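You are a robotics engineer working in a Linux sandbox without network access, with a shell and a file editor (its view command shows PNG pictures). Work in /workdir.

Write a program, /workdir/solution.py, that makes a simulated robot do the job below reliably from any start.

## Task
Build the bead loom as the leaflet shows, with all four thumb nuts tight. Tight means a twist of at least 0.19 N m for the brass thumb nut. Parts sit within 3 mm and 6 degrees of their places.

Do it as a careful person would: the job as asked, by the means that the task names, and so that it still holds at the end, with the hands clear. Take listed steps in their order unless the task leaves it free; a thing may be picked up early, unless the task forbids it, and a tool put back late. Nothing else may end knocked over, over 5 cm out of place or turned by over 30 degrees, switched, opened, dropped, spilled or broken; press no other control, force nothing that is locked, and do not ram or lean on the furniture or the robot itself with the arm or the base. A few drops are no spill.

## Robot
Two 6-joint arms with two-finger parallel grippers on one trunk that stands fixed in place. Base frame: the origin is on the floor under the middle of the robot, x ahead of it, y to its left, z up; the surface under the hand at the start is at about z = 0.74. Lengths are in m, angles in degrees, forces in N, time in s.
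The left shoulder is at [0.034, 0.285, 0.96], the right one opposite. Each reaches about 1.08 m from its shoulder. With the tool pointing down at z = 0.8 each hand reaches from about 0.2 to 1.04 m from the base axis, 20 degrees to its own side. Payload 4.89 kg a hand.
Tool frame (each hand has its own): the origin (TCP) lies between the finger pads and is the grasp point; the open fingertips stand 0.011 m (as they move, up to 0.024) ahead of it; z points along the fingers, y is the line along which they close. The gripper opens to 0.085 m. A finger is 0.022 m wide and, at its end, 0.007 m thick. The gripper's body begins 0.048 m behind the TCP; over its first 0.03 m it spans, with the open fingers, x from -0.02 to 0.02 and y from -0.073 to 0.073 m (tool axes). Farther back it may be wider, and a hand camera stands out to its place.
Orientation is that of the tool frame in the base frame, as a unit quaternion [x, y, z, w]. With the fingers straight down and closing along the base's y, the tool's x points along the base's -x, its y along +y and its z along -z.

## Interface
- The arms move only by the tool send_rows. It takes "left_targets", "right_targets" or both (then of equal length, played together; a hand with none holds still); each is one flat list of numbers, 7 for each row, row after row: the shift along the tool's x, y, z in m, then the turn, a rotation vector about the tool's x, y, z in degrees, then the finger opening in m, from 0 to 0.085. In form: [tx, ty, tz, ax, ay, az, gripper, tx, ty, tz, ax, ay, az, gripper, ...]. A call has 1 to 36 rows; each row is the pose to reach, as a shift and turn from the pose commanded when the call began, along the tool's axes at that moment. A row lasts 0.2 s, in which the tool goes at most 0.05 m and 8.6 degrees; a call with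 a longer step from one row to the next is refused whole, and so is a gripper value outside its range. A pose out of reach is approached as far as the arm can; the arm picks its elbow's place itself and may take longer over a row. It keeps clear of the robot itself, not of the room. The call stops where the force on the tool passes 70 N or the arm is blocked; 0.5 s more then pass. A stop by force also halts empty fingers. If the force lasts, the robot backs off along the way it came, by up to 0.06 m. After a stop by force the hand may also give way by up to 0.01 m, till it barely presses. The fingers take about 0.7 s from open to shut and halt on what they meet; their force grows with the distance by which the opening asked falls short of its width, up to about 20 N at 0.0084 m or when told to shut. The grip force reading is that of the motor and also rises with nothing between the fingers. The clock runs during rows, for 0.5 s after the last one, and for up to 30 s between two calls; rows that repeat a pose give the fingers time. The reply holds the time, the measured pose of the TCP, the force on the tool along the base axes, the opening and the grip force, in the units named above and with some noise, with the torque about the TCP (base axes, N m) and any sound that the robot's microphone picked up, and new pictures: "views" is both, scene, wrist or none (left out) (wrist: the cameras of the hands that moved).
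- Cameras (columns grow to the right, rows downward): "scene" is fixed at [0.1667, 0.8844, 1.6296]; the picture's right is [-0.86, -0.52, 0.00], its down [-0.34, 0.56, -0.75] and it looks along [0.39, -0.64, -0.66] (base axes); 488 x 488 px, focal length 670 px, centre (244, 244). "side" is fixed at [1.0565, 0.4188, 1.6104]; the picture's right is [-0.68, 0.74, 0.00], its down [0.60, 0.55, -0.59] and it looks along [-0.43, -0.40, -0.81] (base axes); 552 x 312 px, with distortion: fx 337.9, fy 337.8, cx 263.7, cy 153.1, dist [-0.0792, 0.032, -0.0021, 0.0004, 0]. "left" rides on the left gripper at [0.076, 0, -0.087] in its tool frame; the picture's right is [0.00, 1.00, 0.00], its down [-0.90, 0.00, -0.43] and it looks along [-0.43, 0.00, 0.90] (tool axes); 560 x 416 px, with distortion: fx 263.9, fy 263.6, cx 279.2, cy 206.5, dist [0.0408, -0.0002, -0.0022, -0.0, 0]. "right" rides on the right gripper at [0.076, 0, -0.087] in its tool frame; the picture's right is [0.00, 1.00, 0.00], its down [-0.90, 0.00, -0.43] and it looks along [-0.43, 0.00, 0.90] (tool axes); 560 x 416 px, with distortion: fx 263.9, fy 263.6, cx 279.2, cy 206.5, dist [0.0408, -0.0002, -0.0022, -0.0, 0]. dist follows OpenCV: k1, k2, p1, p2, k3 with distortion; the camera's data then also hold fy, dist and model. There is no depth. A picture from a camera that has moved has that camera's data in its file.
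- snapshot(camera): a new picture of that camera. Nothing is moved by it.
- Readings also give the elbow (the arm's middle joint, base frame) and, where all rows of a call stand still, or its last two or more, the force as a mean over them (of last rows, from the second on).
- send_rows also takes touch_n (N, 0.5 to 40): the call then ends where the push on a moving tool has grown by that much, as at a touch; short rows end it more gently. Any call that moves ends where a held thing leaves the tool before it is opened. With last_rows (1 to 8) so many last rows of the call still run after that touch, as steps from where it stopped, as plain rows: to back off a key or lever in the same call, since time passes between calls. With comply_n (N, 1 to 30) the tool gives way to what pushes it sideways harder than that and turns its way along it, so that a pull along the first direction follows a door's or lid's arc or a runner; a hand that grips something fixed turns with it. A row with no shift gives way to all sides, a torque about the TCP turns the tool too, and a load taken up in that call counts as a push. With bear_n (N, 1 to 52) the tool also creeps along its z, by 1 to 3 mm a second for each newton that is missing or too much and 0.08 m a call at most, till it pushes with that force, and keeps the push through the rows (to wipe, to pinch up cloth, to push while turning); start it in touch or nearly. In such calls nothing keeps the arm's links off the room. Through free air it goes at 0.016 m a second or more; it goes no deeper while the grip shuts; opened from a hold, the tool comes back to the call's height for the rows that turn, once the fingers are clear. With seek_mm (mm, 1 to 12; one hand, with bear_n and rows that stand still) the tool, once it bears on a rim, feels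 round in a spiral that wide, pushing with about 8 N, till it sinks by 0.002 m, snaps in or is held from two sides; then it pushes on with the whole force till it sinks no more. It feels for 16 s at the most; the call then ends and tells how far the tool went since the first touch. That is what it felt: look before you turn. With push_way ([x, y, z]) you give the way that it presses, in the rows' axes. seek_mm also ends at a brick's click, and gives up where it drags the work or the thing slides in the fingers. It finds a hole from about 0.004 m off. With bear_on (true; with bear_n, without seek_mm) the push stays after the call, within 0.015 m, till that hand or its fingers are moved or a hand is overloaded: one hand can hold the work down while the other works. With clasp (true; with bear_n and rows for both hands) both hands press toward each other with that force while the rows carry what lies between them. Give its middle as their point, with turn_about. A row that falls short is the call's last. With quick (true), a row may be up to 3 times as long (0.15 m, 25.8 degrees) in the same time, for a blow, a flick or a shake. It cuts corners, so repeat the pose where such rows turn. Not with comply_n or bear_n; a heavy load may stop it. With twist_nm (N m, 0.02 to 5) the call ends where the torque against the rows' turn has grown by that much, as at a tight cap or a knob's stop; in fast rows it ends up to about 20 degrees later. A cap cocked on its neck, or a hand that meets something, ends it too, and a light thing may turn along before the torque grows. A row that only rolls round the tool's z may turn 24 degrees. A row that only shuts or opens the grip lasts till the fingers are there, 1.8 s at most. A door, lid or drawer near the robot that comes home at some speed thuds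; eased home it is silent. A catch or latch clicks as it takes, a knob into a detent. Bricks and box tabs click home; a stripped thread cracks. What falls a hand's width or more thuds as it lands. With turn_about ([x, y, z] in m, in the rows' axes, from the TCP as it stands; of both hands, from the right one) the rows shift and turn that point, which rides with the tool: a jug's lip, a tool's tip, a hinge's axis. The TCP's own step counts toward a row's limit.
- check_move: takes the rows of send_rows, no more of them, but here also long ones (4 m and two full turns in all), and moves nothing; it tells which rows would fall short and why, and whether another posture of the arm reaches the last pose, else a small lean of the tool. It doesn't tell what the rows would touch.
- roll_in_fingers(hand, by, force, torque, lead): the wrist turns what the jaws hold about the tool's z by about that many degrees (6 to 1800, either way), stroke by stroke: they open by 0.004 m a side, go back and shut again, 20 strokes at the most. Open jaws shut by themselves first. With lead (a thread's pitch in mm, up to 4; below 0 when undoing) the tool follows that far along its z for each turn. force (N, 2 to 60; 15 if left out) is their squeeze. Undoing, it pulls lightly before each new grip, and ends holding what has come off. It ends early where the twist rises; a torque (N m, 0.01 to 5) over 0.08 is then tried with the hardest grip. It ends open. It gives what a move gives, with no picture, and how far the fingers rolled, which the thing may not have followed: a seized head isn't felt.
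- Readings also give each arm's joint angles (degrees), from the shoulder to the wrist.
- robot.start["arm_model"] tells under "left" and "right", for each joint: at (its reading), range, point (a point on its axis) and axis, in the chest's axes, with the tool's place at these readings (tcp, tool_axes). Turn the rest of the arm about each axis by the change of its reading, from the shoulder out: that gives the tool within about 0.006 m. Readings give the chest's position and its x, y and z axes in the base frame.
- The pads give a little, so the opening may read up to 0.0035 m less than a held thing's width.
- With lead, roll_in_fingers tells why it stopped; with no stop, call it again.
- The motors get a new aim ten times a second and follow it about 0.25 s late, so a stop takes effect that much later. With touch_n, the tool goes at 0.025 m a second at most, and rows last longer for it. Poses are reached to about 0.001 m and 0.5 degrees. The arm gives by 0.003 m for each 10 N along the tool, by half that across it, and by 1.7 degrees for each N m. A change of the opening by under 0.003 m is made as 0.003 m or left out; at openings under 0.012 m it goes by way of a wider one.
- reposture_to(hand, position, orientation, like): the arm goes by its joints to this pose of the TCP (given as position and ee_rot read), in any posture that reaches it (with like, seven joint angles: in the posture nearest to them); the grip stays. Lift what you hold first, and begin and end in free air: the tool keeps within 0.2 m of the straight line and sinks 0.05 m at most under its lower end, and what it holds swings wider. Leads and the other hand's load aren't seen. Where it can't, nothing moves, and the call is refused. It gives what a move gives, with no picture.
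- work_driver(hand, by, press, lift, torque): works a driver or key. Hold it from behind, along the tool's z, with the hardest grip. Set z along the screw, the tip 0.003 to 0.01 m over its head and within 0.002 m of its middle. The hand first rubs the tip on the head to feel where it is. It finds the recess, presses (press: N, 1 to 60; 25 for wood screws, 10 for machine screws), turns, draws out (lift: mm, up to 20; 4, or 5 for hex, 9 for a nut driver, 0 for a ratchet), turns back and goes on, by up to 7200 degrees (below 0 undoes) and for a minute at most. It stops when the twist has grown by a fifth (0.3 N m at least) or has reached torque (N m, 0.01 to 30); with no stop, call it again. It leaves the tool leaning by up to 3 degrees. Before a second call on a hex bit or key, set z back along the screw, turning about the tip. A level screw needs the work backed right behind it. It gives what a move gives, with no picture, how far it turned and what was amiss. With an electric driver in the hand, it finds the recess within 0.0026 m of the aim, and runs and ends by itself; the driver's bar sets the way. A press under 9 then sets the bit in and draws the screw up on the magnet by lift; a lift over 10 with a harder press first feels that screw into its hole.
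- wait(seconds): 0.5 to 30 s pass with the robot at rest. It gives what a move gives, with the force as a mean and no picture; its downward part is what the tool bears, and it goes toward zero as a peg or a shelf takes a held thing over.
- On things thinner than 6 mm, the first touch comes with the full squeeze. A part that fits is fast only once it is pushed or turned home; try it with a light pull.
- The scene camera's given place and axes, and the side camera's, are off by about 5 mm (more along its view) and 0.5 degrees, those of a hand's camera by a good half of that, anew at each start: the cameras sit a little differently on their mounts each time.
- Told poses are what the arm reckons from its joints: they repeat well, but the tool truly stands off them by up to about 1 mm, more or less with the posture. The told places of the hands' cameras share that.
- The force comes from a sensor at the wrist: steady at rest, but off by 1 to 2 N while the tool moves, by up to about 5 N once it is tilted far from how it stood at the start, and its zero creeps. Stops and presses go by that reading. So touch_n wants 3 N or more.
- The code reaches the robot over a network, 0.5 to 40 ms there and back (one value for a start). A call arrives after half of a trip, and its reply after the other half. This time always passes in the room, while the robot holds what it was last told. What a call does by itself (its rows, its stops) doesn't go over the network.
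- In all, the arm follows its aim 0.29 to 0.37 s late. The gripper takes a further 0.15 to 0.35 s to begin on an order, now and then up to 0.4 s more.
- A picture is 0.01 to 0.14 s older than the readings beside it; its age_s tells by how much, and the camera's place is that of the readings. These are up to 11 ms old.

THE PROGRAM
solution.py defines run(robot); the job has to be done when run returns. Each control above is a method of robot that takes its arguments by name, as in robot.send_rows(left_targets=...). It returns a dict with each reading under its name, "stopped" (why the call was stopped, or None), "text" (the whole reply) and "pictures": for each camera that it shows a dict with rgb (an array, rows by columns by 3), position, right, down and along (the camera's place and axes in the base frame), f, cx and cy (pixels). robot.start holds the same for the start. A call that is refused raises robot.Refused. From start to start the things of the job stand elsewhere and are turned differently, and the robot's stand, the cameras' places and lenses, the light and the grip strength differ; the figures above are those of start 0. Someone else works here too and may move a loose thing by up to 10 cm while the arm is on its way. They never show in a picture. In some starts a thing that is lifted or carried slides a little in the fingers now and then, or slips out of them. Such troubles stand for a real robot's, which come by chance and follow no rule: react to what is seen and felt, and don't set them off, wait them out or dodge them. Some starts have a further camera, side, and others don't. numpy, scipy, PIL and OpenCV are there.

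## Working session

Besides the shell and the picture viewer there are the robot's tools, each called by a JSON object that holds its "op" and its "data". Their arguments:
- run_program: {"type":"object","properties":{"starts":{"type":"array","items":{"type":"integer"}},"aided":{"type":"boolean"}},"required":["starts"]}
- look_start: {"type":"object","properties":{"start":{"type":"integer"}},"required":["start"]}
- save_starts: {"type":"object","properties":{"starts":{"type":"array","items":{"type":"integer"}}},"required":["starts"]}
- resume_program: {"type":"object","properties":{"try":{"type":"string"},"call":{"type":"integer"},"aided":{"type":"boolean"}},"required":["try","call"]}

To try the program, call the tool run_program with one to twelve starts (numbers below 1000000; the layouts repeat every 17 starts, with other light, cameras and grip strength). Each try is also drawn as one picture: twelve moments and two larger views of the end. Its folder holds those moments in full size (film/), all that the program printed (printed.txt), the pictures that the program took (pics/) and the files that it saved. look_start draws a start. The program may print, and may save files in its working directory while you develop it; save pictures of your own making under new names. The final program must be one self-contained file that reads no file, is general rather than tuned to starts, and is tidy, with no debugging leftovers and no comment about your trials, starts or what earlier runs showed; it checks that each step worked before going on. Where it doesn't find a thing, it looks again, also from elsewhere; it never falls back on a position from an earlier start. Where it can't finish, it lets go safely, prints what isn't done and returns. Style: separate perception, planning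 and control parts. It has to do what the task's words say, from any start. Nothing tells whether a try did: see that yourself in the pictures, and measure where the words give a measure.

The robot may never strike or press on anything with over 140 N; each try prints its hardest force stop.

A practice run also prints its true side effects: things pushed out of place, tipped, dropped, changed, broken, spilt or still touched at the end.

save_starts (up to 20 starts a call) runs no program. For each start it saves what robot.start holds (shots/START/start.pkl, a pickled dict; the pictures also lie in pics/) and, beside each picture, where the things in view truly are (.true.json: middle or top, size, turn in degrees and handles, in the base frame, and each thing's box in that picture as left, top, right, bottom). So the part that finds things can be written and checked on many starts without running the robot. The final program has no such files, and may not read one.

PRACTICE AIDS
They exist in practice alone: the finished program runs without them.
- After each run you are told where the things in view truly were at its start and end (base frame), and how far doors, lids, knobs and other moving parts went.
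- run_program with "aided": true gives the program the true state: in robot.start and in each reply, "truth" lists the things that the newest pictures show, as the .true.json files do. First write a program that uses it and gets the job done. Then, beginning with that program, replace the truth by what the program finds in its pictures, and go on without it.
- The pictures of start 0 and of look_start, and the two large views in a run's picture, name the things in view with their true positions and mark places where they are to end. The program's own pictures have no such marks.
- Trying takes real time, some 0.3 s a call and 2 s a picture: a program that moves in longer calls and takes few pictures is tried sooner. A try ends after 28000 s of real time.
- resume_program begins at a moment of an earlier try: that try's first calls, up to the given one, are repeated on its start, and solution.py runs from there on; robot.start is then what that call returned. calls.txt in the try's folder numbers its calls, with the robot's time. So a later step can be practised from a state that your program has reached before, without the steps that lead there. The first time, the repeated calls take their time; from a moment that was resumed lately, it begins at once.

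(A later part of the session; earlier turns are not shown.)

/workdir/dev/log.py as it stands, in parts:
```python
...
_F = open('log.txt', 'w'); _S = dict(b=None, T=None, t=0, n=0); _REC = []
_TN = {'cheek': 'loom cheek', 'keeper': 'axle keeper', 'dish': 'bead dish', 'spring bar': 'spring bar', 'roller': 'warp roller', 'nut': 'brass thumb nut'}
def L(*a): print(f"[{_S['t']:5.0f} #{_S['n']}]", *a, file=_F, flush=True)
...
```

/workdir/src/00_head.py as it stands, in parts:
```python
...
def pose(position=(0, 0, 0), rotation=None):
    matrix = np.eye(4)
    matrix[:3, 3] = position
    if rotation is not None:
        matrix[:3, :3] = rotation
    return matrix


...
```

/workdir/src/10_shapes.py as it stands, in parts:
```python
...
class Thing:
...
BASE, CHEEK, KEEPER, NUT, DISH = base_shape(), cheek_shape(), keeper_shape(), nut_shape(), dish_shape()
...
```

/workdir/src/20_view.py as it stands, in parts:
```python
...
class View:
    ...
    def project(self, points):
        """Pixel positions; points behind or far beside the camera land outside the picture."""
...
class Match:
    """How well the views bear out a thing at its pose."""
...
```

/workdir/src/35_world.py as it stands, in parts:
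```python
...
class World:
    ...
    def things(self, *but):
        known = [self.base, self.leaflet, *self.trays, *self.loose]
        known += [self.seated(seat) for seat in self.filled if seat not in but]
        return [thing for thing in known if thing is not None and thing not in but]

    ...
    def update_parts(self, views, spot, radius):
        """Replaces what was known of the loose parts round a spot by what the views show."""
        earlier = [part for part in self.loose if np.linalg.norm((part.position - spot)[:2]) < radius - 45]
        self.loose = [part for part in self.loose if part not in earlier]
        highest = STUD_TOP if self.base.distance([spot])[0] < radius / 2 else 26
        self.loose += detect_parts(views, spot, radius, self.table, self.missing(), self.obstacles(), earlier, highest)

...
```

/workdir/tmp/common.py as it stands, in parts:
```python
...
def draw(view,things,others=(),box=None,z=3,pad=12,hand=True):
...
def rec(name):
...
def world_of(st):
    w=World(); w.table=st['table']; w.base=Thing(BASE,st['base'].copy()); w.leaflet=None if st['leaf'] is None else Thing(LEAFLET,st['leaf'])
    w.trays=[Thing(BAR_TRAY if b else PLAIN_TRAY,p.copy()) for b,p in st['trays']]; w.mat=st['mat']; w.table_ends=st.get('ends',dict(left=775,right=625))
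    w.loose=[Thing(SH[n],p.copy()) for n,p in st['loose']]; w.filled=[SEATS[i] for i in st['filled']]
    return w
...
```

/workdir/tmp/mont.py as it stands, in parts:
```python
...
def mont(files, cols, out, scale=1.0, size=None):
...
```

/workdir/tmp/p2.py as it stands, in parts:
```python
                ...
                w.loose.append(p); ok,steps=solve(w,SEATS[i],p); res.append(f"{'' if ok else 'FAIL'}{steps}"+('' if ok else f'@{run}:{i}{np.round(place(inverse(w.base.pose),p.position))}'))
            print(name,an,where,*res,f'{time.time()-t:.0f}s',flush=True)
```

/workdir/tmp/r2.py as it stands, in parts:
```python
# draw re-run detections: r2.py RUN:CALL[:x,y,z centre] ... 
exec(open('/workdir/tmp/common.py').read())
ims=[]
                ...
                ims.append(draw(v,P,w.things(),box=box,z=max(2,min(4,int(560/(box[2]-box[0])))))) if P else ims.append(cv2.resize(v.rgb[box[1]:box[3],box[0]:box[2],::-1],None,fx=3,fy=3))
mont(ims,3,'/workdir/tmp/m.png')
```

```bash
cd /workdir && grep -v "   \. \|  held\|hover" runs/017_start7/log.txt | grep -A32 -m1 "DROP keeper" | cut -c1-200; echo; grep -v "   \. \|  held\|hover" runs/017_start14/log.txt | grep -A16 -m1 "DROP cheek" | cut -c1-200
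```

```text
[ 1018 #298] DROP keeper row 2 of 8
[ 1022 #299] SETBACK the keeper slipped [ 815.9 -154.4  850.6]
[ 1039 #306]  inspect [ 815.9 -154.4] 210 missing [] 1s
[ 1039 #306] PLAN 9 in seat already
[ 1049 #309]  SEATED 9 True 0.71 [0.4 0.2 1.2] truth-est [0.9 0.8 5.7] yaw 103.0 tilt 180
[ 1065 #313]  inspect [639.9 290.2] 120 missing [] 1s
[ 1065 #313] PLAN 10 keeper left seat cost 11.3 lean 15 w 64 open 78 yaw -2 tilt 0->0 endlean 15 at [698.1 288.5 752.2] truth-est [-0.1  0.5  0.8] yaw -92.0 tilt 0
[ 1092 #323]  inserted -0.9 in 4 calls
[ 1109 #330]  SEATED 10 True 0.79 [ 0.4 -0.   2.2] truth-est [ 0.5 -0.4  0.7] yaw -78.0 tilt 0
[ 1120 #333]  inspect [756.  286.7] 120 missing [] 1s
[ 1120 #333] PLAN 11 keeper left seat cost 1.1 lean 0 w 64 open 78 yaw -2 tilt 0->0 endlean 0 at [756.  286.5 752.2] truth-est [0.  0.5 0.8] yaw -92.0 tilt 0
[ 1140 #341]  track True 1 [0.6 0.3 0. ] 0.04 0.97
[ 1145 #343]  inserted -0.0 in 4 calls
[ 1162 #350]  SEATED 11 True 0.79 [ 0.3 -0.2  0.5] truth-est [0.4 0.9 0.7] yaw -79.0 tilt 0
[ 1173 #353]  inspect [640.  290.3] 120 missing [] 1s
[ 1173 #353] PLAN 12 keeper left seat cost 1.1 lean 0 w 64 open 78 yaw -2 tilt 0->0 endlean 0 at [640.  290.3 752.3] truth-est [-0.  -0.3  0.7] yaw -92.0 tilt 0
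[ 1199 #363]  inserted -0.1 in 4 calls
[ 1216 #370]  SEATED 12 True 0.77 [0.2 0.3 3. ] truth-est [0.9 0.5 0.7] yaw -79.0 tilt 0
[ 1232 #374]  inspect [ 659.1 -305.3] 120 missing [] 4s | nut [ 617.6 -308.   745.6] tilt 30
[ 1232 #374] PLAN 13 nut right seat cost 0.8 lean 0 w 24 open 38 yaw -6 tilt 0->0 endlean 0 at [ 659.3 -305.   751.7] truth-est [-44.3   2.    1.3] yaw 88.0 tilt 0
[ 1260 #382] TUMBLE nut [ 595.  -195.   828.3]
[ 1263 #383] SETBACK tumbled [ 594.8 -195.4  828.3]
[ 1273 #386]  inspect [ 594.8 -195.4] 210 missing [] 7s
[ 1288 #389]  inspect [ 584.3 -236.7] 120 missing [] 2s
[ 1288 #389] PLAN 13 nut right seat cost 1.0 lean 0 w 24 open 38 yaw -49 tilt 0->0 endlean 0 at [ 584.4 -236.6  745.8] truth-est [ 30.6 -66.4   7.2] yaw 88.0 tilt 0
[ 1308 #395] DROP nut row 19 of 25
[ 1313 #396] SETBACK the nut slipped [ 779.1 -167.1  870.8]
[ 1327 #402]  inspect [ 779.1 -167.1] 210 missing [] 2s | nut [ 763.2 -163.3  802.3] tilt 90
[ 1339 #405]  inspect [ 614.6 -303.2] 120 missing [] 2s | nut [ 616.9 -306.3  743.4] tilt 29
[ 1339 #405] PLAN 13 nut right mat cost 22.9 lean 30 w 24 open 38 yaw -76 tilt 29->0 endlean 30 at [ 616.9 -306.3  743.4] truth-est [-1.9  3.3  9.6] yaw 88.0 tilt 0
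[ 1359 #409] SETBACK the nut has moved [ 616.9 -306.3  743.4]
[ 1372 #414]  inspect [ 616.9 -306.3] 210 missing [] 3s | nut [ 763.2 -163.3  802.3] tilt 90
[ 1384 #417]  inspect [ 614.3 -303.5] 120 missing [] 2s

[  256 #81] DROP cheek row 0 of 6
[  259 #82] SETBACK the cheek slipped [617.7  21.5 874.5]
[  274 #88]  inspect [617.7  21.5] 210 missing ['cheek'] 3s
[  287 #91]  inspect [443.3 176.4] 120 missing ['cheek'] 1s
[  287 #91] PLAN 2 cheek left seat cost 0.0 lean 0 w 64 open 78 yaw -5 tilt 0->0 endlean 0 at [443.4 176.2 768.5] truth-est [-1.4  0.8  0.5] yaw -95.0 tilt 0
[  336 #117]  track True 1 [-0.6  0.1  0. ] 0.35 0.84
[  374 #143] SETBACK the cheek does not go into its place None
[  383 #146]  stop [ 211.2 -162.1   23.3] yaw 0.3 F [0.1 0.3 1.3] Tz 0.01 w 64.1  the force on the tool changed by as much as was a
[  400 #153]  inspect [745. 120.] 120 missing ['cheek'] 1s
[  400 #153] PLAN 2 cheek left seat cost 0.0 lean 0 w 64 open 78 yaw 0 tilt 0->0 endlean 0 at [744.9 120.5 762.5] truth-est [-0.9  0.5  0.5] yaw -89.0 tilt 0
[  489 #205] SETBACK the cheek does not go into its place None
[  498 #208]  stop [ 210.4 -162.3   22.9] yaw 0.0 F [0.2 0.3 1.8] Tz 0.02 w 64.1  the force on the tool changed by as much as was a
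[  515 #215]  inspect [745. 120.] 120 missing ['cheek'] 1s
[  515 #215] PLAN 2 cheek left seat cost 0.0 lean 0 w 64 open 78 yaw -0 tilt 0->0 endlean 0 at [744.9 120.5 762.5] truth-est [-0.9  0.5  0.5] yaw -90.0 tilt 0
[  571 #243]  track True 1 [-0.5  0.3  0. ] 0.29 0.85
[  608 #269] SETBACK the cheek does not go into its place None
[  618 #272]  stop [ 208.8 -164.1   23.1] yaw 0.5 F [-0.4  0.   1.7] Tz 0.03 w 64.1  the force on the tool changed by as much as was a
```

```bash
cd /workdir && grep -v "   \. \|  held\|hover" runs/017_start11/log.txt | grep -A42 -m1 "DROP roller" | grep -v "inspect" | cut -c1-200; echo; grep -v "   \. \|  held\|hover" runs/017_start8/log.txt | grep -A6 -m1 "DROP roller" | cut -c1-200; grep -v "   \. \|  held\|hover" runs/017_start9/log.txt | grep -B8 -A5 -m1 "did not arrive" | cut -c1-200
```

```text
[  646 #212] DROP roller row 2 of 8
[  649 #213]  SOUND heard: thud
[  649 #213] SETBACK the roller slipped [ 653.  -138.8  871.1]
[  688 #222] PLAN 7 roller right seat cost 5.7 lean 0 w 22 open 30 yaw 0 tilt 8->0 endlean 0 at [ 758.1 -357.3  760.5] truth-est [-0.1  0.3 -0.5] yaw 89.0 tilt 13
[  716 #232]  inserted 1.0 in 4 calls
[  733 #239]  SEATED 7 True 0.85 [0.3 0.8 0.6] truth-est [-0.   0.4  0.9] yaw 83.0 tilt 18
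[  745 #242] PLAN 8 roller right seat cost 45.7 lean 0 w 22 open 26 yaw 1 tilt 0->0 endlean 0 at [ 675.9 -201.2  750.2] truth-est [0.1 0.2 0.8] yaw -90.0 tilt 27
[  766 #246]  stop [-183.3  -30.4   37.4] yaw 0.6 F [ 0.5 -1.5  0.4] Tz -0.01 w 25.7  the force on the tool changed by as much as was a
[  769 #248] SETBACK the fingers did not close on the roller [ 676.  -201.2  750.3]
[  813 #256] PLAN 8 roller right seat cost 50.1 lean 0 w 22 open 36 yaw 0 tilt 0->0 endlean 0 at [ 675.8 -201.3  750.2] truth-est [0.2 0.3 0.8] yaw -90.0 tilt 27
[  832 #260]  stop [-184.1  -20.2   35.1] yaw 0.5 F [ 0.6 -0.7  0.4] Tz 0.0 w 35.6  the force on the tool changed by as much as was a
[  835 #262] SETBACK the fingers did not close on the roller [ 676.  -201.3  750.3]
[  880 #270] PLAN 8 roller right seat cost 46.4 lean 0 w 22 open 26 yaw 0 tilt 0->0 endlean 0 at [ 676.  -201.3  750.2] truth-est [0.  0.3 0.8] yaw -90.0 tilt 27
[  898 #274]  stop [-180.8  -40.7   42.4] yaw 0.3 F [ 0.9 -1.1 -0.1] Tz 0.01 w 25.7  the force on the tool changed by as much as was a
[  901 #276] SETBACK the fingers did not close on the roller [ 676.  -201.2  750.2]
[  945 #284] PLAN 8 roller right seat cost 46.4 lean 0 w 22 open 26 yaw 1 tilt 0->0 endlean 0 at [ 675.8 -201.1  750.2] truth-est [0.2 0.1 0.8] yaw -90.0 tilt 27
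[  964 #288]  stop [-179.9  -51.4   40.5] yaw 0.3 F [ 0.6 -1.5 -0.9] Tz -0.02 w 26.1  the force on the tool changed by as much as was a
[  967 #290] SETBACK the fingers did not close on the roller [ 675.9 -201.2  750.3]
[ 1010 #298] PLAN 8 roller right seat cost 51.7 lean 0 w 22 open 36 yaw 0 tilt 0->0 endlean 0 at [ 675.8 -201.3  750.2] truth-est [0.2 0.3 0.8] yaw -90.0 tilt 27
[ 1029 #302]  stop [-185.4   -9.3   34.6] yaw 0.6 F [ 1.4 -0.8 -0.5] Tz 0.01 w 36.0  the force on the tool changed by as much as was a
[ 1032 #304] SETBACK the fingers did not close on the roller [ 676.  -201.3  750.3]
[ 1104 #326] survey [668.  -16.3 739.2] 83.1 bias [-0.1  0.1 -0.9] trays 2 ends 820.0 675.0 missing []
[ 1152 #333] PLAN 8 roller right seat cost 45.7 lean 0 w 22 open 26 yaw 0 tilt 0->0 endlean 0 at [ 676.  -201.2  750.2] truth-est [0.  0.2 0.8] yaw -90.0 tilt 27
[ 1173 #337]  stop [-183.3  -30.4   37.2] yaw 0.5 F [ 0.9 -0.6 -1.3] Tz 0.03 w 26.1  the force on the tool changed by as much as was a
[ 1176 #339] SETBACK the fingers did not close on the roller [ 676.1 -201.1  750.3]
[ 1222 #347] PLAN 8 roller right seat cost 45.6 lean 0 w 22 open 26 yaw 0 tilt 0->0 endlean 0 at [ 675.8 -201.2  750.2] truth-est [0.2 0.2 0.8] yaw -90.0 tilt 27

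[  670 #217] DROP roller row 10 of 16
[  673 #218] SETBACK the roller slipped [ 805.2 -233.6  811.5]
[  690 #225]  inspect [ 805.2 -233.6] 210 missing ['roller'] 3s
[  702 #228]  inspect [ 762.9 -421.3] 120 missing ['roller'] 5s
[  702 #228] PLAN 7 roller right seat cost 0.7 lean 0 w 22 open 30 yaw 5 tilt 0->0 endlean 0 at [ 763.1 -421.2  761.5] truth-est [-1.1 -0.8  0.5] yaw -85.0 tilt 0
[  776 #275] SETBACK the roller does not go into its place None
[  786 #278]  stop [-49.7 165.3  11. ] yaw -0.1 F [0.2 0.  0.3] Tz 0.01 w 21.6  the force on the tool changed by as much as was a
[  458 #151]  inspect [636.6  41.7] 210 missing [] 5s
[  470 #154]  inspect [685.2  45.3] 120 missing [] 1s
[  470 #154] PLAN 3 cheek left seat cost 0.5 lean 0 w 64 open 78 yaw 90 tilt 0->0 endlean 0 at [685.3  45.7 762.6] truth-est [-0.3 -0.7  0.4] yaw 0.0 tilt 0
[  499 #165]  inserted -0.4 in 5 calls
[  516 #172]  SEATED 3 True 0.83 [0.2 0.6 0.4] truth-est [ 0.5 -0.4  0.4] yaw -71.0 tilt 0
[  531 #176]  inspect [ 506.8 -420.5] 120 missing [] 2s | nut [ 534.3 -484.8  749.8] tilt 40
[  531 #176] PLAN 4 dish right seat cost 1.4 lean 0 w 50 open 64 yaw -4 tilt 0->0 endlean 0 at [ 506.4 -420.6  755.7] truth-est [-0.4 -0.4 -0.7] yaw -4.0 tilt 0
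[  557 #184]  stop [ -23.8 -151.4   68. ] yaw -120.1 F [ 0.  -0.6 -1.5] Tz -0.01 w 50.0  the force on the tool changed by as much as was a
[  557 #184] SETBACK the right hand did not arrive [684.7 -45.1 817.2]
[  569 #187]  stop [  22.9 -159.8    9.7] yaw -0.0 F [ 0.3 -0.6  0.6] Tz -0.01 w 50.0  the force on the tool changed by as much as was a
[  586 #194]  inspect [684.7 -45.1] 210 missing [] 2s
[  602 #198]  inspect [685.3  14.9] 120 missing [] 1s
[  602 #198] PLAN 4 dish left seat cost 1.4 lean 0 w 50 open 64 yaw -0 tilt 0->0 endlean 0 at [685.7  14.5 749.8] truth-est [ 0.3 -0.5 -0.8] yaw 0.0 tilt 0
[  627 #206] TUMBLE dish [685.   15.  821.8]
```

```bash
cd /workdir && grep -v "   \. " runs/017_start7/log.txt | grep -A14 -m1 "TUMBLE keeper" | cut -c1-200; for s in 1 2 3 6 9 10 11 14 15; do echo "== $s"; grep -E "TUMBLE|DROP|PLAN.* mat |PLAN.*tilt [1-9][0-9]+->|SETBACK" runs/017_start$s/log.txt | grep -v "slipped\|tumbled\|did not close on the roller\|does not go" | sed 's/truth-est/te/; s/open [0-9]* //' | cut -c8-165 | head -24; done
```

```text
[  969 #282] TUMBLE keeper [580.   60.  809.9]
[  971 #283] SETBACK tumbled [579.8  60.5 810.1]
[  982 #286]  inspect [579.8  60.5] 210 missing [] 1s
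[  998 #290]  inspect [554.   14.6] 120 missing [] 1s
[  998 #290] PLAN 9 keeper right seat cost 2.4 lean 0 w 64 open 78 yaw 59 tilt 0->0 endlean 0 at [553.9  14.5 741.3] truth-est [0.1 0.5 5.7] yaw 149.0 tilt 180
[ 1007 #293]  hover True [-0.   0.1  0.1] 0.80
[ 1012 #295]  held SLID [ 0.3  0.  -1.2] pitch -0.7 0.35->0.59 w 64.0 truth-est [0.  0.4 6.6] yaw 149.0 tilt 180
[ 1018 #298]  held  [-0.1 -0.   0.1] pitch 0.1 0.60->0.61 w 64.0 truth-est [0.4 0.3 4.7] yaw 101.0 tilt 180
[ 1018 #298] DROP keeper row 2 of 8
[ 1022 #299] SETBACK the keeper slipped [ 815.9 -154.4  850.6]
[ 1039 #306]  inspect [ 815.9 -154.4] 210 missing [] 1s
[ 1039 #306] PLAN 9 in seat already
[ 1049 #309]  SEATED 9 True 0.71 [0.4 0.2 1.2] truth-est [0.9 0.8 5.7] yaw 103.0 tilt 180
[ 1065 #313]  inspect [639.9 290.2] 120 missing [] 1s
[ 1065 #313] PLAN 10 keeper left seat cost 11.3 lean 15 w 64 open 78 yaw -2 tilt 0->0 endlean 15 at [698.1 288.5 752.2] truth-est [-0.1  0.5  0.8] yaw -92.0 tilt 0
== 1
#60] TUMBLE cheek [775.  105.  799.7]
#73] DROP cheek row 1 of 7
#103] PLAN 2 cheek left mat cost 21.3 lean 30 w 64 yaw -38 tilt 90->0 endlean 60 at [481.6 154.3 752.4] te [ 0.4 -0.3  0.6] yaw -128.0 tilt 90
#139] PLAN 3 cheek left mat cost 21.8 lean 30 w 64 yaw -83 tilt 90->0 endlean 60 at [787.  118.8 746.5] te [-0.   0.2  0.5] yaw 6.0 tilt 90
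#165] DROP cheek row 9 of 15
#183] SETBACK the dish has moved [ 493.3 -424.6  755.3]
#279] DROP roller row 2 of 8
#318] TUMBLE keeper [415.   30.  800.1]
#386] PLAN 12 keeper left mat cost 23.6 lean 30 w 64 yaw -90 tilt 90->0 endlean 60 at [415.3  84.8 746.4] te [-0.3  0.2  0.6] yaw 0.0 tilt 90
#432] TUMBLE nut [ 670.  -120.   796.3]
== 2
#103] DROP cheek row 6 of 12
#158] PLAN 6 spring bar right seat cost 2.5 lean 0 w 14 yaw 77 tilt 17->0 endlean 0 at [ 738.5 -487.8  756.8] te [0.5 0.8 0.2] yaw -10.0 tilt 19
#224] SETBACK the keeper has moved [785.1 299.9 752.5]
#240] DROP keeper row 0 of 6
#420] TUMBLE nut [565.  -75.  824.5]
#608] PLAN 16 nut right mat cost 27.0 lean 30 w 24 yaw -104 tilt 90->0 endlean 60 at [620.9 -85.3 751.1] te [0.1 1.3 0.9] yaw -10.0 tilt 90
== 3
#59] DROP cheek row 6 of 12
#77] TUMBLE cheek [ 610.  -120.   803.4]
#85] PLAN 1 cheek left mat cost 10.0 lean 0 w 64 yaw 7 tilt 0->0 endlean 0 at [813.2 156.2 767.9] te [-0.2 -0.2  1.1] yaw -83.0 tilt 0
#93] TUMBLE cheek [625.    0.  827.4]
#122] PLAN 2 cheek right mat cost 20.6 lean 30 w 64 yaw -73 tilt 90->0 endlean 60 at [ 610.2 -109.4  746.9] te [-0.2 -0.6  0.1] yaw 17.0 tilt 90
#147] TUMBLE cheek [ 610.  -135.   797.1]
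#154] PLAN 2 cheek right mat cost 20.6 lean 30 w 64 yaw -65 tilt 90->0 endlean 60 at [ 609.  -127.3  746.8] te [0.  0.3 0.2] yaw -155.0 tilt 90
#190] PLAN 3 cheek right mat cost 37.3 lean 0 w 64 yaw 110 tilt 90->90 endlean 0 at [643.  -15.  746.9] te [0.  0.  0.1] yaw -160.0 tilt 90
#193] SETBACK the cheek has moved [643.  -15.  746.9]
#202] PLAN 3 cheek left mat cost 21.2 lean 30 w 64 yaw 109 tilt 90->0 endlean 60 at [584.    8.7 745.9] te [0.  0.3 1.1] yaw -161.0 tilt 90
#245] DROP dish row 2 of 8
#265] TUMBLE dish [ 610.  -210.   821.5]
#395] PLAN 10 keeper left mat cost 10.0 lean 0 w 64 yaw 7 tilt 0->0 endlean 0 at [744.3 242.7 752.3] te [-0.3  0.3  0.7] yaw -83.0 tilt 0
== 6
#121] TUMBLE dish [ 775.  -180.   797.8]
#169] PLAN 6 spring bar right seat cost 13.5 lean 0 w 14 yaw 85 tilt 14->18 endlean 0 at [ 665.1 -466.8  756.8] te [-1.1 -1.2  2.2] yaw 175.0 tilt 17
#176] DROP spring bar row 0 of 6
#186] PLAN 6 spring bar right seat cost 9.3 lean 0 w 14 yaw 80 tilt 20->0 endlean 0 at [ 668.  -477.5  758.9] te [-0.  -0.5 -0.9] yaw 174.0 tilt 23
#206] PLAN 7 roller right seat cost 2.0 lean 0 w 22 yaw -73 tilt 15->0 endlean 0 at [ 702.1 -495.2  758. ] te [-0.1 -0.8 -0. ] yaw 13.0 tilt 159
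#282] DROP keeper row 0 of 6
#305] TUMBLE keeper [520.  -30.  803.9]
#335] PLAN 12 keeper right mat cost 24.2 lean 30 w 64 yaw -96 tilt 90->0 endlean 60 at [516.3 -96.7 746.1] te [-0.3 -0.3  0.9] yaw 174.0 tilt 90
#383] DROP nut row 10 of 16
== 9
#40] TUMBLE cheek [685.  -15.  826.1]
#110] PLAN 3 cheek left mat cost 21.8 lean 30 w 64 yaw -79 tilt 90->0 endlean 60 at [684.9   7.5 746.7] te [-0.9 -0.5  0.3] yaw 11.0 tilt 90
#114] SETBACK the cheek has moved [684.9   7.5 746.7]
#122] PLAN 3 cheek left mat cost 21.8 lean 30 w 64 yaw -82 tilt 90->0 endlean 60 at [720.5  65.6 746.7] te [-0.5 -0.6  0.3] yaw 8.0 tilt 90
#144] DROP cheek row 0 of 6
#184] SETBACK the right hand did not arrive [684.7 -45.1 817.2]
#206] TUMBLE dish [685.   15.  821.8]
#219] DROP dish row 3 of 9
#257] DROP spring bar row 6 of 12
#287] PLAN 6 spring bar right seat cost 4.1 lean 0 w 14 yaw -0 tilt 25->18 endlean 0 at [ 584.8 -184.7  787.8] te [ 0.2 -0.3 -0.8] yaw 62.0 tilt 121
#627] PLAN 15 nut right mat cost 12.9 lean 0 w 24 yaw 0 tilt 8->0 endlean 0 at [ 518.2 -277.9  754. ] te [ 18.8 105.9  68. ] yaw -142.0 tilt 0
#765] PLAN 16 nut right mat cost 16.1 lean -15 w 24 yaw 85 tilt 40->0 endlean 15 at [ 534.2 -485.1  748.8] te [  2.8 313.1  73.2] yaw -142.0 tilt 0
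#797] PLAN 16 nut right mat cost 51.7 lean 30 w 24 yaw -7 tilt 180->90 endlean 60 at [ 495.1 -222.2  746.7] te [41.9 50.2 75.3] yaw -142.0 tilt 0
#813] PLAN 16 nut right mat cost 26.5 lean 30 w 24 yaw -95 tilt 90->0 endlean 60 at [ 461.4 -195.7  751.8] te [75.6 23.7 70.2] yaw -142.0 tilt 0
== 10
#80] DROP cheek row 1 of 7
#122] DROP dish row 0 of 6
#240] TUMBLE keeper [775.  255.  820.3]
#295] TUMBLE keeper [415.  -15.  812.1]
#303] PLAN 11 keeper right mat cost 23.6 lean 30 w 64 yaw 83 tilt 90->0 endlean 60 at [414.2 -57.5 745.9] te [-0.2 -1.5  1.1] yaw 173.0 tilt 90
#341] PLAN 12 keeper left mat cost 23.6 lean 30 w 64 yaw -89 tilt 90->0 endlean 60 at [774.7 334.9 745.9] te [ 0.3 -0.9  1.1] yaw 1.0 tilt 90
#575] PLAN 15 nut right mat cost 16.1 lean -15 w 24 yaw 80 tilt 41->0 endlean 15 at [ 457.4 -377.1  748.1] te [ 69.6 292.1  73.9] yaw 118.0 tilt 0
#704] PLAN 16 nut right mat cost 16.3 lean 30 w 24 yaw -93 tilt 41->0 endlean 30 at [ 506.8 -379.5  748.2] te [ 20.2 294.5  73.8] yaw 118.0 tilt 0
== 11
#100] TUMBLE cheek [520.  30. 806.]
#107] PLAN 3 cheek left mat cost 21.3 lean 30 w 64 yaw 54 tilt 90->0 endlean 60 at [509.4  41.2 746.2] te [-0.4 -0.2  0.8] yaw 144.0 tilt 90
#212] DROP roller row 2 of 8
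#498] DROP nut row 1 of 7
#824] DROP nut row 22 of 28
== 14
#81] DROP cheek row 0 of 6
#430] TUMBLE cheek [745.  120.  834.5]
#440] PLAN 3 cheek left mat cost 21.3 lean 30 w 64 yaw -62 tilt 90->0 endlean 60 at [730.3 162.3 746.5] te [-1.3  0.7  0.5] yaw 29.0 tilt 90
#464] TUMBLE cheek [745.  165.  829.4]
#471] PLAN 3 cheek left mat cost 21.8 lean 30 w 64 yaw -73 tilt 90->0 endlean 60 at [759.  196.9 746.6] te [-1.   1.1  0.4] yaw -163.0 tilt 90
#495] DROP cheek row 10 of 16
#569] PLAN 6 spring bar right seat cost 2.5 lean 0 w 14 yaw -79 tilt 16->0 endlean 0 at [ 588.5 -488.8  755.8] te [-1.5  1.8  0.2] yaw 12.0 tilt 17
#637] DROP keeper row 2 of 8
== 15
#143] DROP spring bar row 2 of 8
#185] DROP roller row 0 of 6
#205] DROP roller row 12 of 18
#402] DROP nut row 7 of 13
#571] PLAN 16 nut right mat cost 15.5 lean 15 w 24 yaw -85 tilt 31->0 endlean 15 at [ 568.9 -485.9  749.1] te [ 59.1 292.9  72.9] yaw -142.0 tilt 0
```

```bash
cd /workdir && grep -v "   \. \|  held\|hover" runs/017_start11/log.txt | grep "PLAN 8\|stop\|SEATED 8" | tail -6 | cut -c1-200; cat tmp/r2.py; cat > tmp/r4.py <<'E'
# replay an inspection: RUN:CALL[:kind]; prints trials of settled for a kind
exec(open('/workdir/tmp/common.py').read())
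TN={'cheek': 'loom cheek', 'keeper': 'axle keeper', 'dish': 'bead dish', 'spring bar': 'spring bar', 'roller': 'warp roller', 'nut': 'brass thumb nut'}
ims=[]
for a in sys.argv[1:]:
    run,call,kind=a.split(':'); kind=kind.replace('_',' ')
    for tag,n,V,T,k in rec(run):
        if tag=='inspect' and n==int(call):
            w=world_of(k['before']); t=time.time(); w.update_parts(V,k['spot'],k['radius']); print(a,f'{time.time()-t:.0f}s')
            P=[p for p in w.loose if p.shape.name==kind and np.linalg.norm((p.position-k['spot'])[:2])<k['radius']]
            for p in P: m=Match(p,V,w.things(p)); print('  ',p.position,f'tilt {p.tilt:.0f} share {m.share:.2f} ev {m.evidence:.0f}')
            tr=[x for x in T if x['name']==TN[kind] and np.linalg.norm(np.array(x['centre'][:2])*1000-k['spot'][:2])<k['radius']]
            print('   true',[(x['centre'],x['yaw'],x['tilt']) for x in tr])
            c=min([np.array(x['centre'])*1000 for x in tr] or [k['spot']],key=lambda q:np.linalg.norm(q[:2]-k['spot'][:2]))
            for v in V:
                uv=v.project(c); h=45 if k['radius']>150 else 60; z=360//(2*h); b=np.clip(uv-h,0,v.size-2*h).astype(int)
                ims.append(draw(v,P or [Thing(NUT,pose((0,0,-500)))],w.things(),box=np.r_[b,b+2*h],z=z))
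mont(ims,6 if len(ims)>9 else 3,'/workdir/tmp/m.png')
E
OMP_NUM_THREADS=1 python3 tmp/r4.py 017_start7:290:keeper 017_start7:374:nut 017_start4:208:roller 017_start8:225:roller
```

```text
[ 1310 #365]  stop [-183.6  -19.7   35.8] yaw 0.6 F [ 0.8 -0.6 -0.3] Tz 0.02 w 30.0  the force on the tool changed by as much as was a
[ 1356 #375] PLAN 8 roller right seat cost 45.3 lean 0 w 22 open 26 yaw 0 tilt 0->0 endlean 0 at [ 675.9 -201.1  750.2] truth-est [0.1 0.1 0.8] yaw -90.0 tilt 27
[ 1376 #379]  stop [-180.6  -51.2   40.4] yaw 0.2 F [ 1.3 -0.2 -1.2] Tz 0.01 w 26.1  the force on the tool changed by as much as was a
[ 1423 #389] PLAN 8 roller right seat cost 52.1 lean 0 w 22 open 36 yaw 0 tilt 0->0 endlean 0 at [ 675.9 -201.2  750.2] truth-est [0.1 0.2 0.8] yaw -90.0 tilt 27
[ 1442 #393]  stop [-185.7   -9.7   34.5] yaw 0.6 F [ 0.9 -0.4 -0.6] Tz 0.01 w 37.0  the force on the tool changed by as much as was a
[ 1472 #406]  SEATED 8 True 0.81 [0.2 0.8 0.3] truth-est [0.  0.1 0.9] yaw -97.0 tilt 23
# draw re-run detections: r2.py RUN:CALL[:x,y,z centre] ... 
exec(open('/workdir/tmp/common.py').read())
ims=[]
for a in sys.argv[1:]:
    run,call=a.split(':')[:2]
    for tag,n,V,T,k in rec(run):
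        if tag=='inspect' and n==int(call):
            w=world_of(k['before']); w.update_parts(V,k['spot'],k['radius'])
            c=np.array(list(map(float,a.split(':')[2].split(',')))) if a.count(':')>1 else k['spot']
            P=[p for p in w.loose if np.linalg.norm(p.position-c)<75]
            print([(p.shape.name[:2],*np.round(p.position,1).tolist(),round(p.tilt),round(Match(p,V,w.things(p)).share,2)) for p in P],[(x['name'][:3],*x['centre'],x['tilt']) for x in T if np.linalg.norm(np.array(x['centre'])*1000-c)<75],w.table)
            for v in V:
                uv=v.project(c+np.array(list(itertools.product((-55,55),(-55,55),(0,))))); box=np.r_[np.clip(uv.min(0),0,None),uv.max(0)].astype(int)
                ims.append(draw(v,P,w.things(),box=box,z=max(2,min(4,int(560/(box[2]-box[0])))))) if P else ims.append(cv2.resize(v.rgb[box[1]:box[3],box[0]:box[2],::-1],None,fx=3,fy=3))
mont(ims,3,'/workdir/tmp/m.png')
017_start7:290:keeper 1s
   [553.89  14.5  741.29] tilt 0 share 0.90 ev 121
   true [([0.554, 0.015, 0.747], 149.0, 180)]
017_start7:374:nut 5s
   [ 617.63 -308.    745.56] tilt 30 share 0.72 ev 18
   [ 659.3  -304.97  751.67] tilt 0 share 0.80 ev 65
   [ 614.51 -303.12  751.67] tilt 0 share 0.74 ev 48
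   true [([0.615, -0.303, 0.753], 88.0, 0)]
017_start4:208:roller 9s
   true [([0.788, -0.12, 0.796], -95.0, 0)]
017_start8:225:roller 3s
   [ 762.93 -421.26  761.51] tilt 0 share 0.81 ev 71
   true [([0.804, -0.234, 0.796], -74.0, 0), ([0.762, -0.422, 0.762], -85.0, 0)]
```

View /workdir/tmp/m.png

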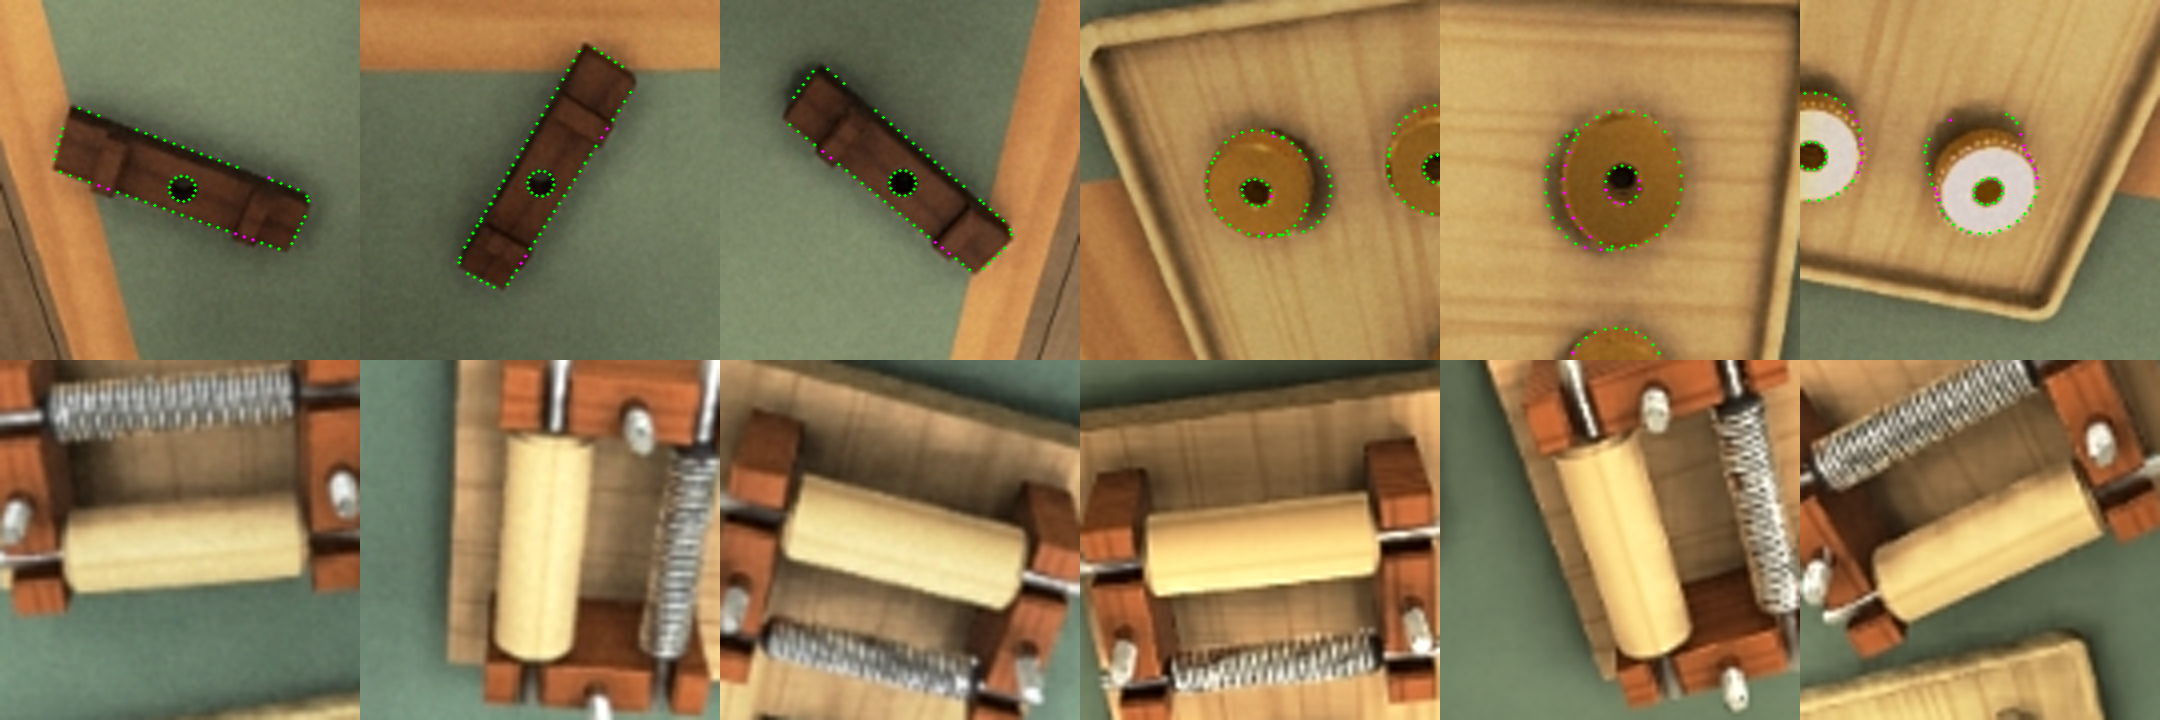

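```bash
cd /workdir && wc -l src/*.py dev/*.py && cat build.sh
```

```text
   152 src/00_head.py
   283 src/10_shapes.py
   332 src/20_view.py
   246 src/30_search.py
   127 src/35_world.py
    85 src/40_reach.py
   275 src/45_plan.py
    99 src/50_arm.py
   395 src/60_build.py
    32 dev/drop.py
    21 dev/e1.py
    33 dev/e2.py
    35 dev/e3.py
    70 dev/e4.py
    21 dev/e5.py
    46 dev/e6.py
    17 dev/e7.py
    24 dev/e8.py
    38 dev/lib.py
    97 dev/log.py
  2428 total
#!/bin/bash
cat /workdir/src/*.py "$@" > /workdir/solution.py
```

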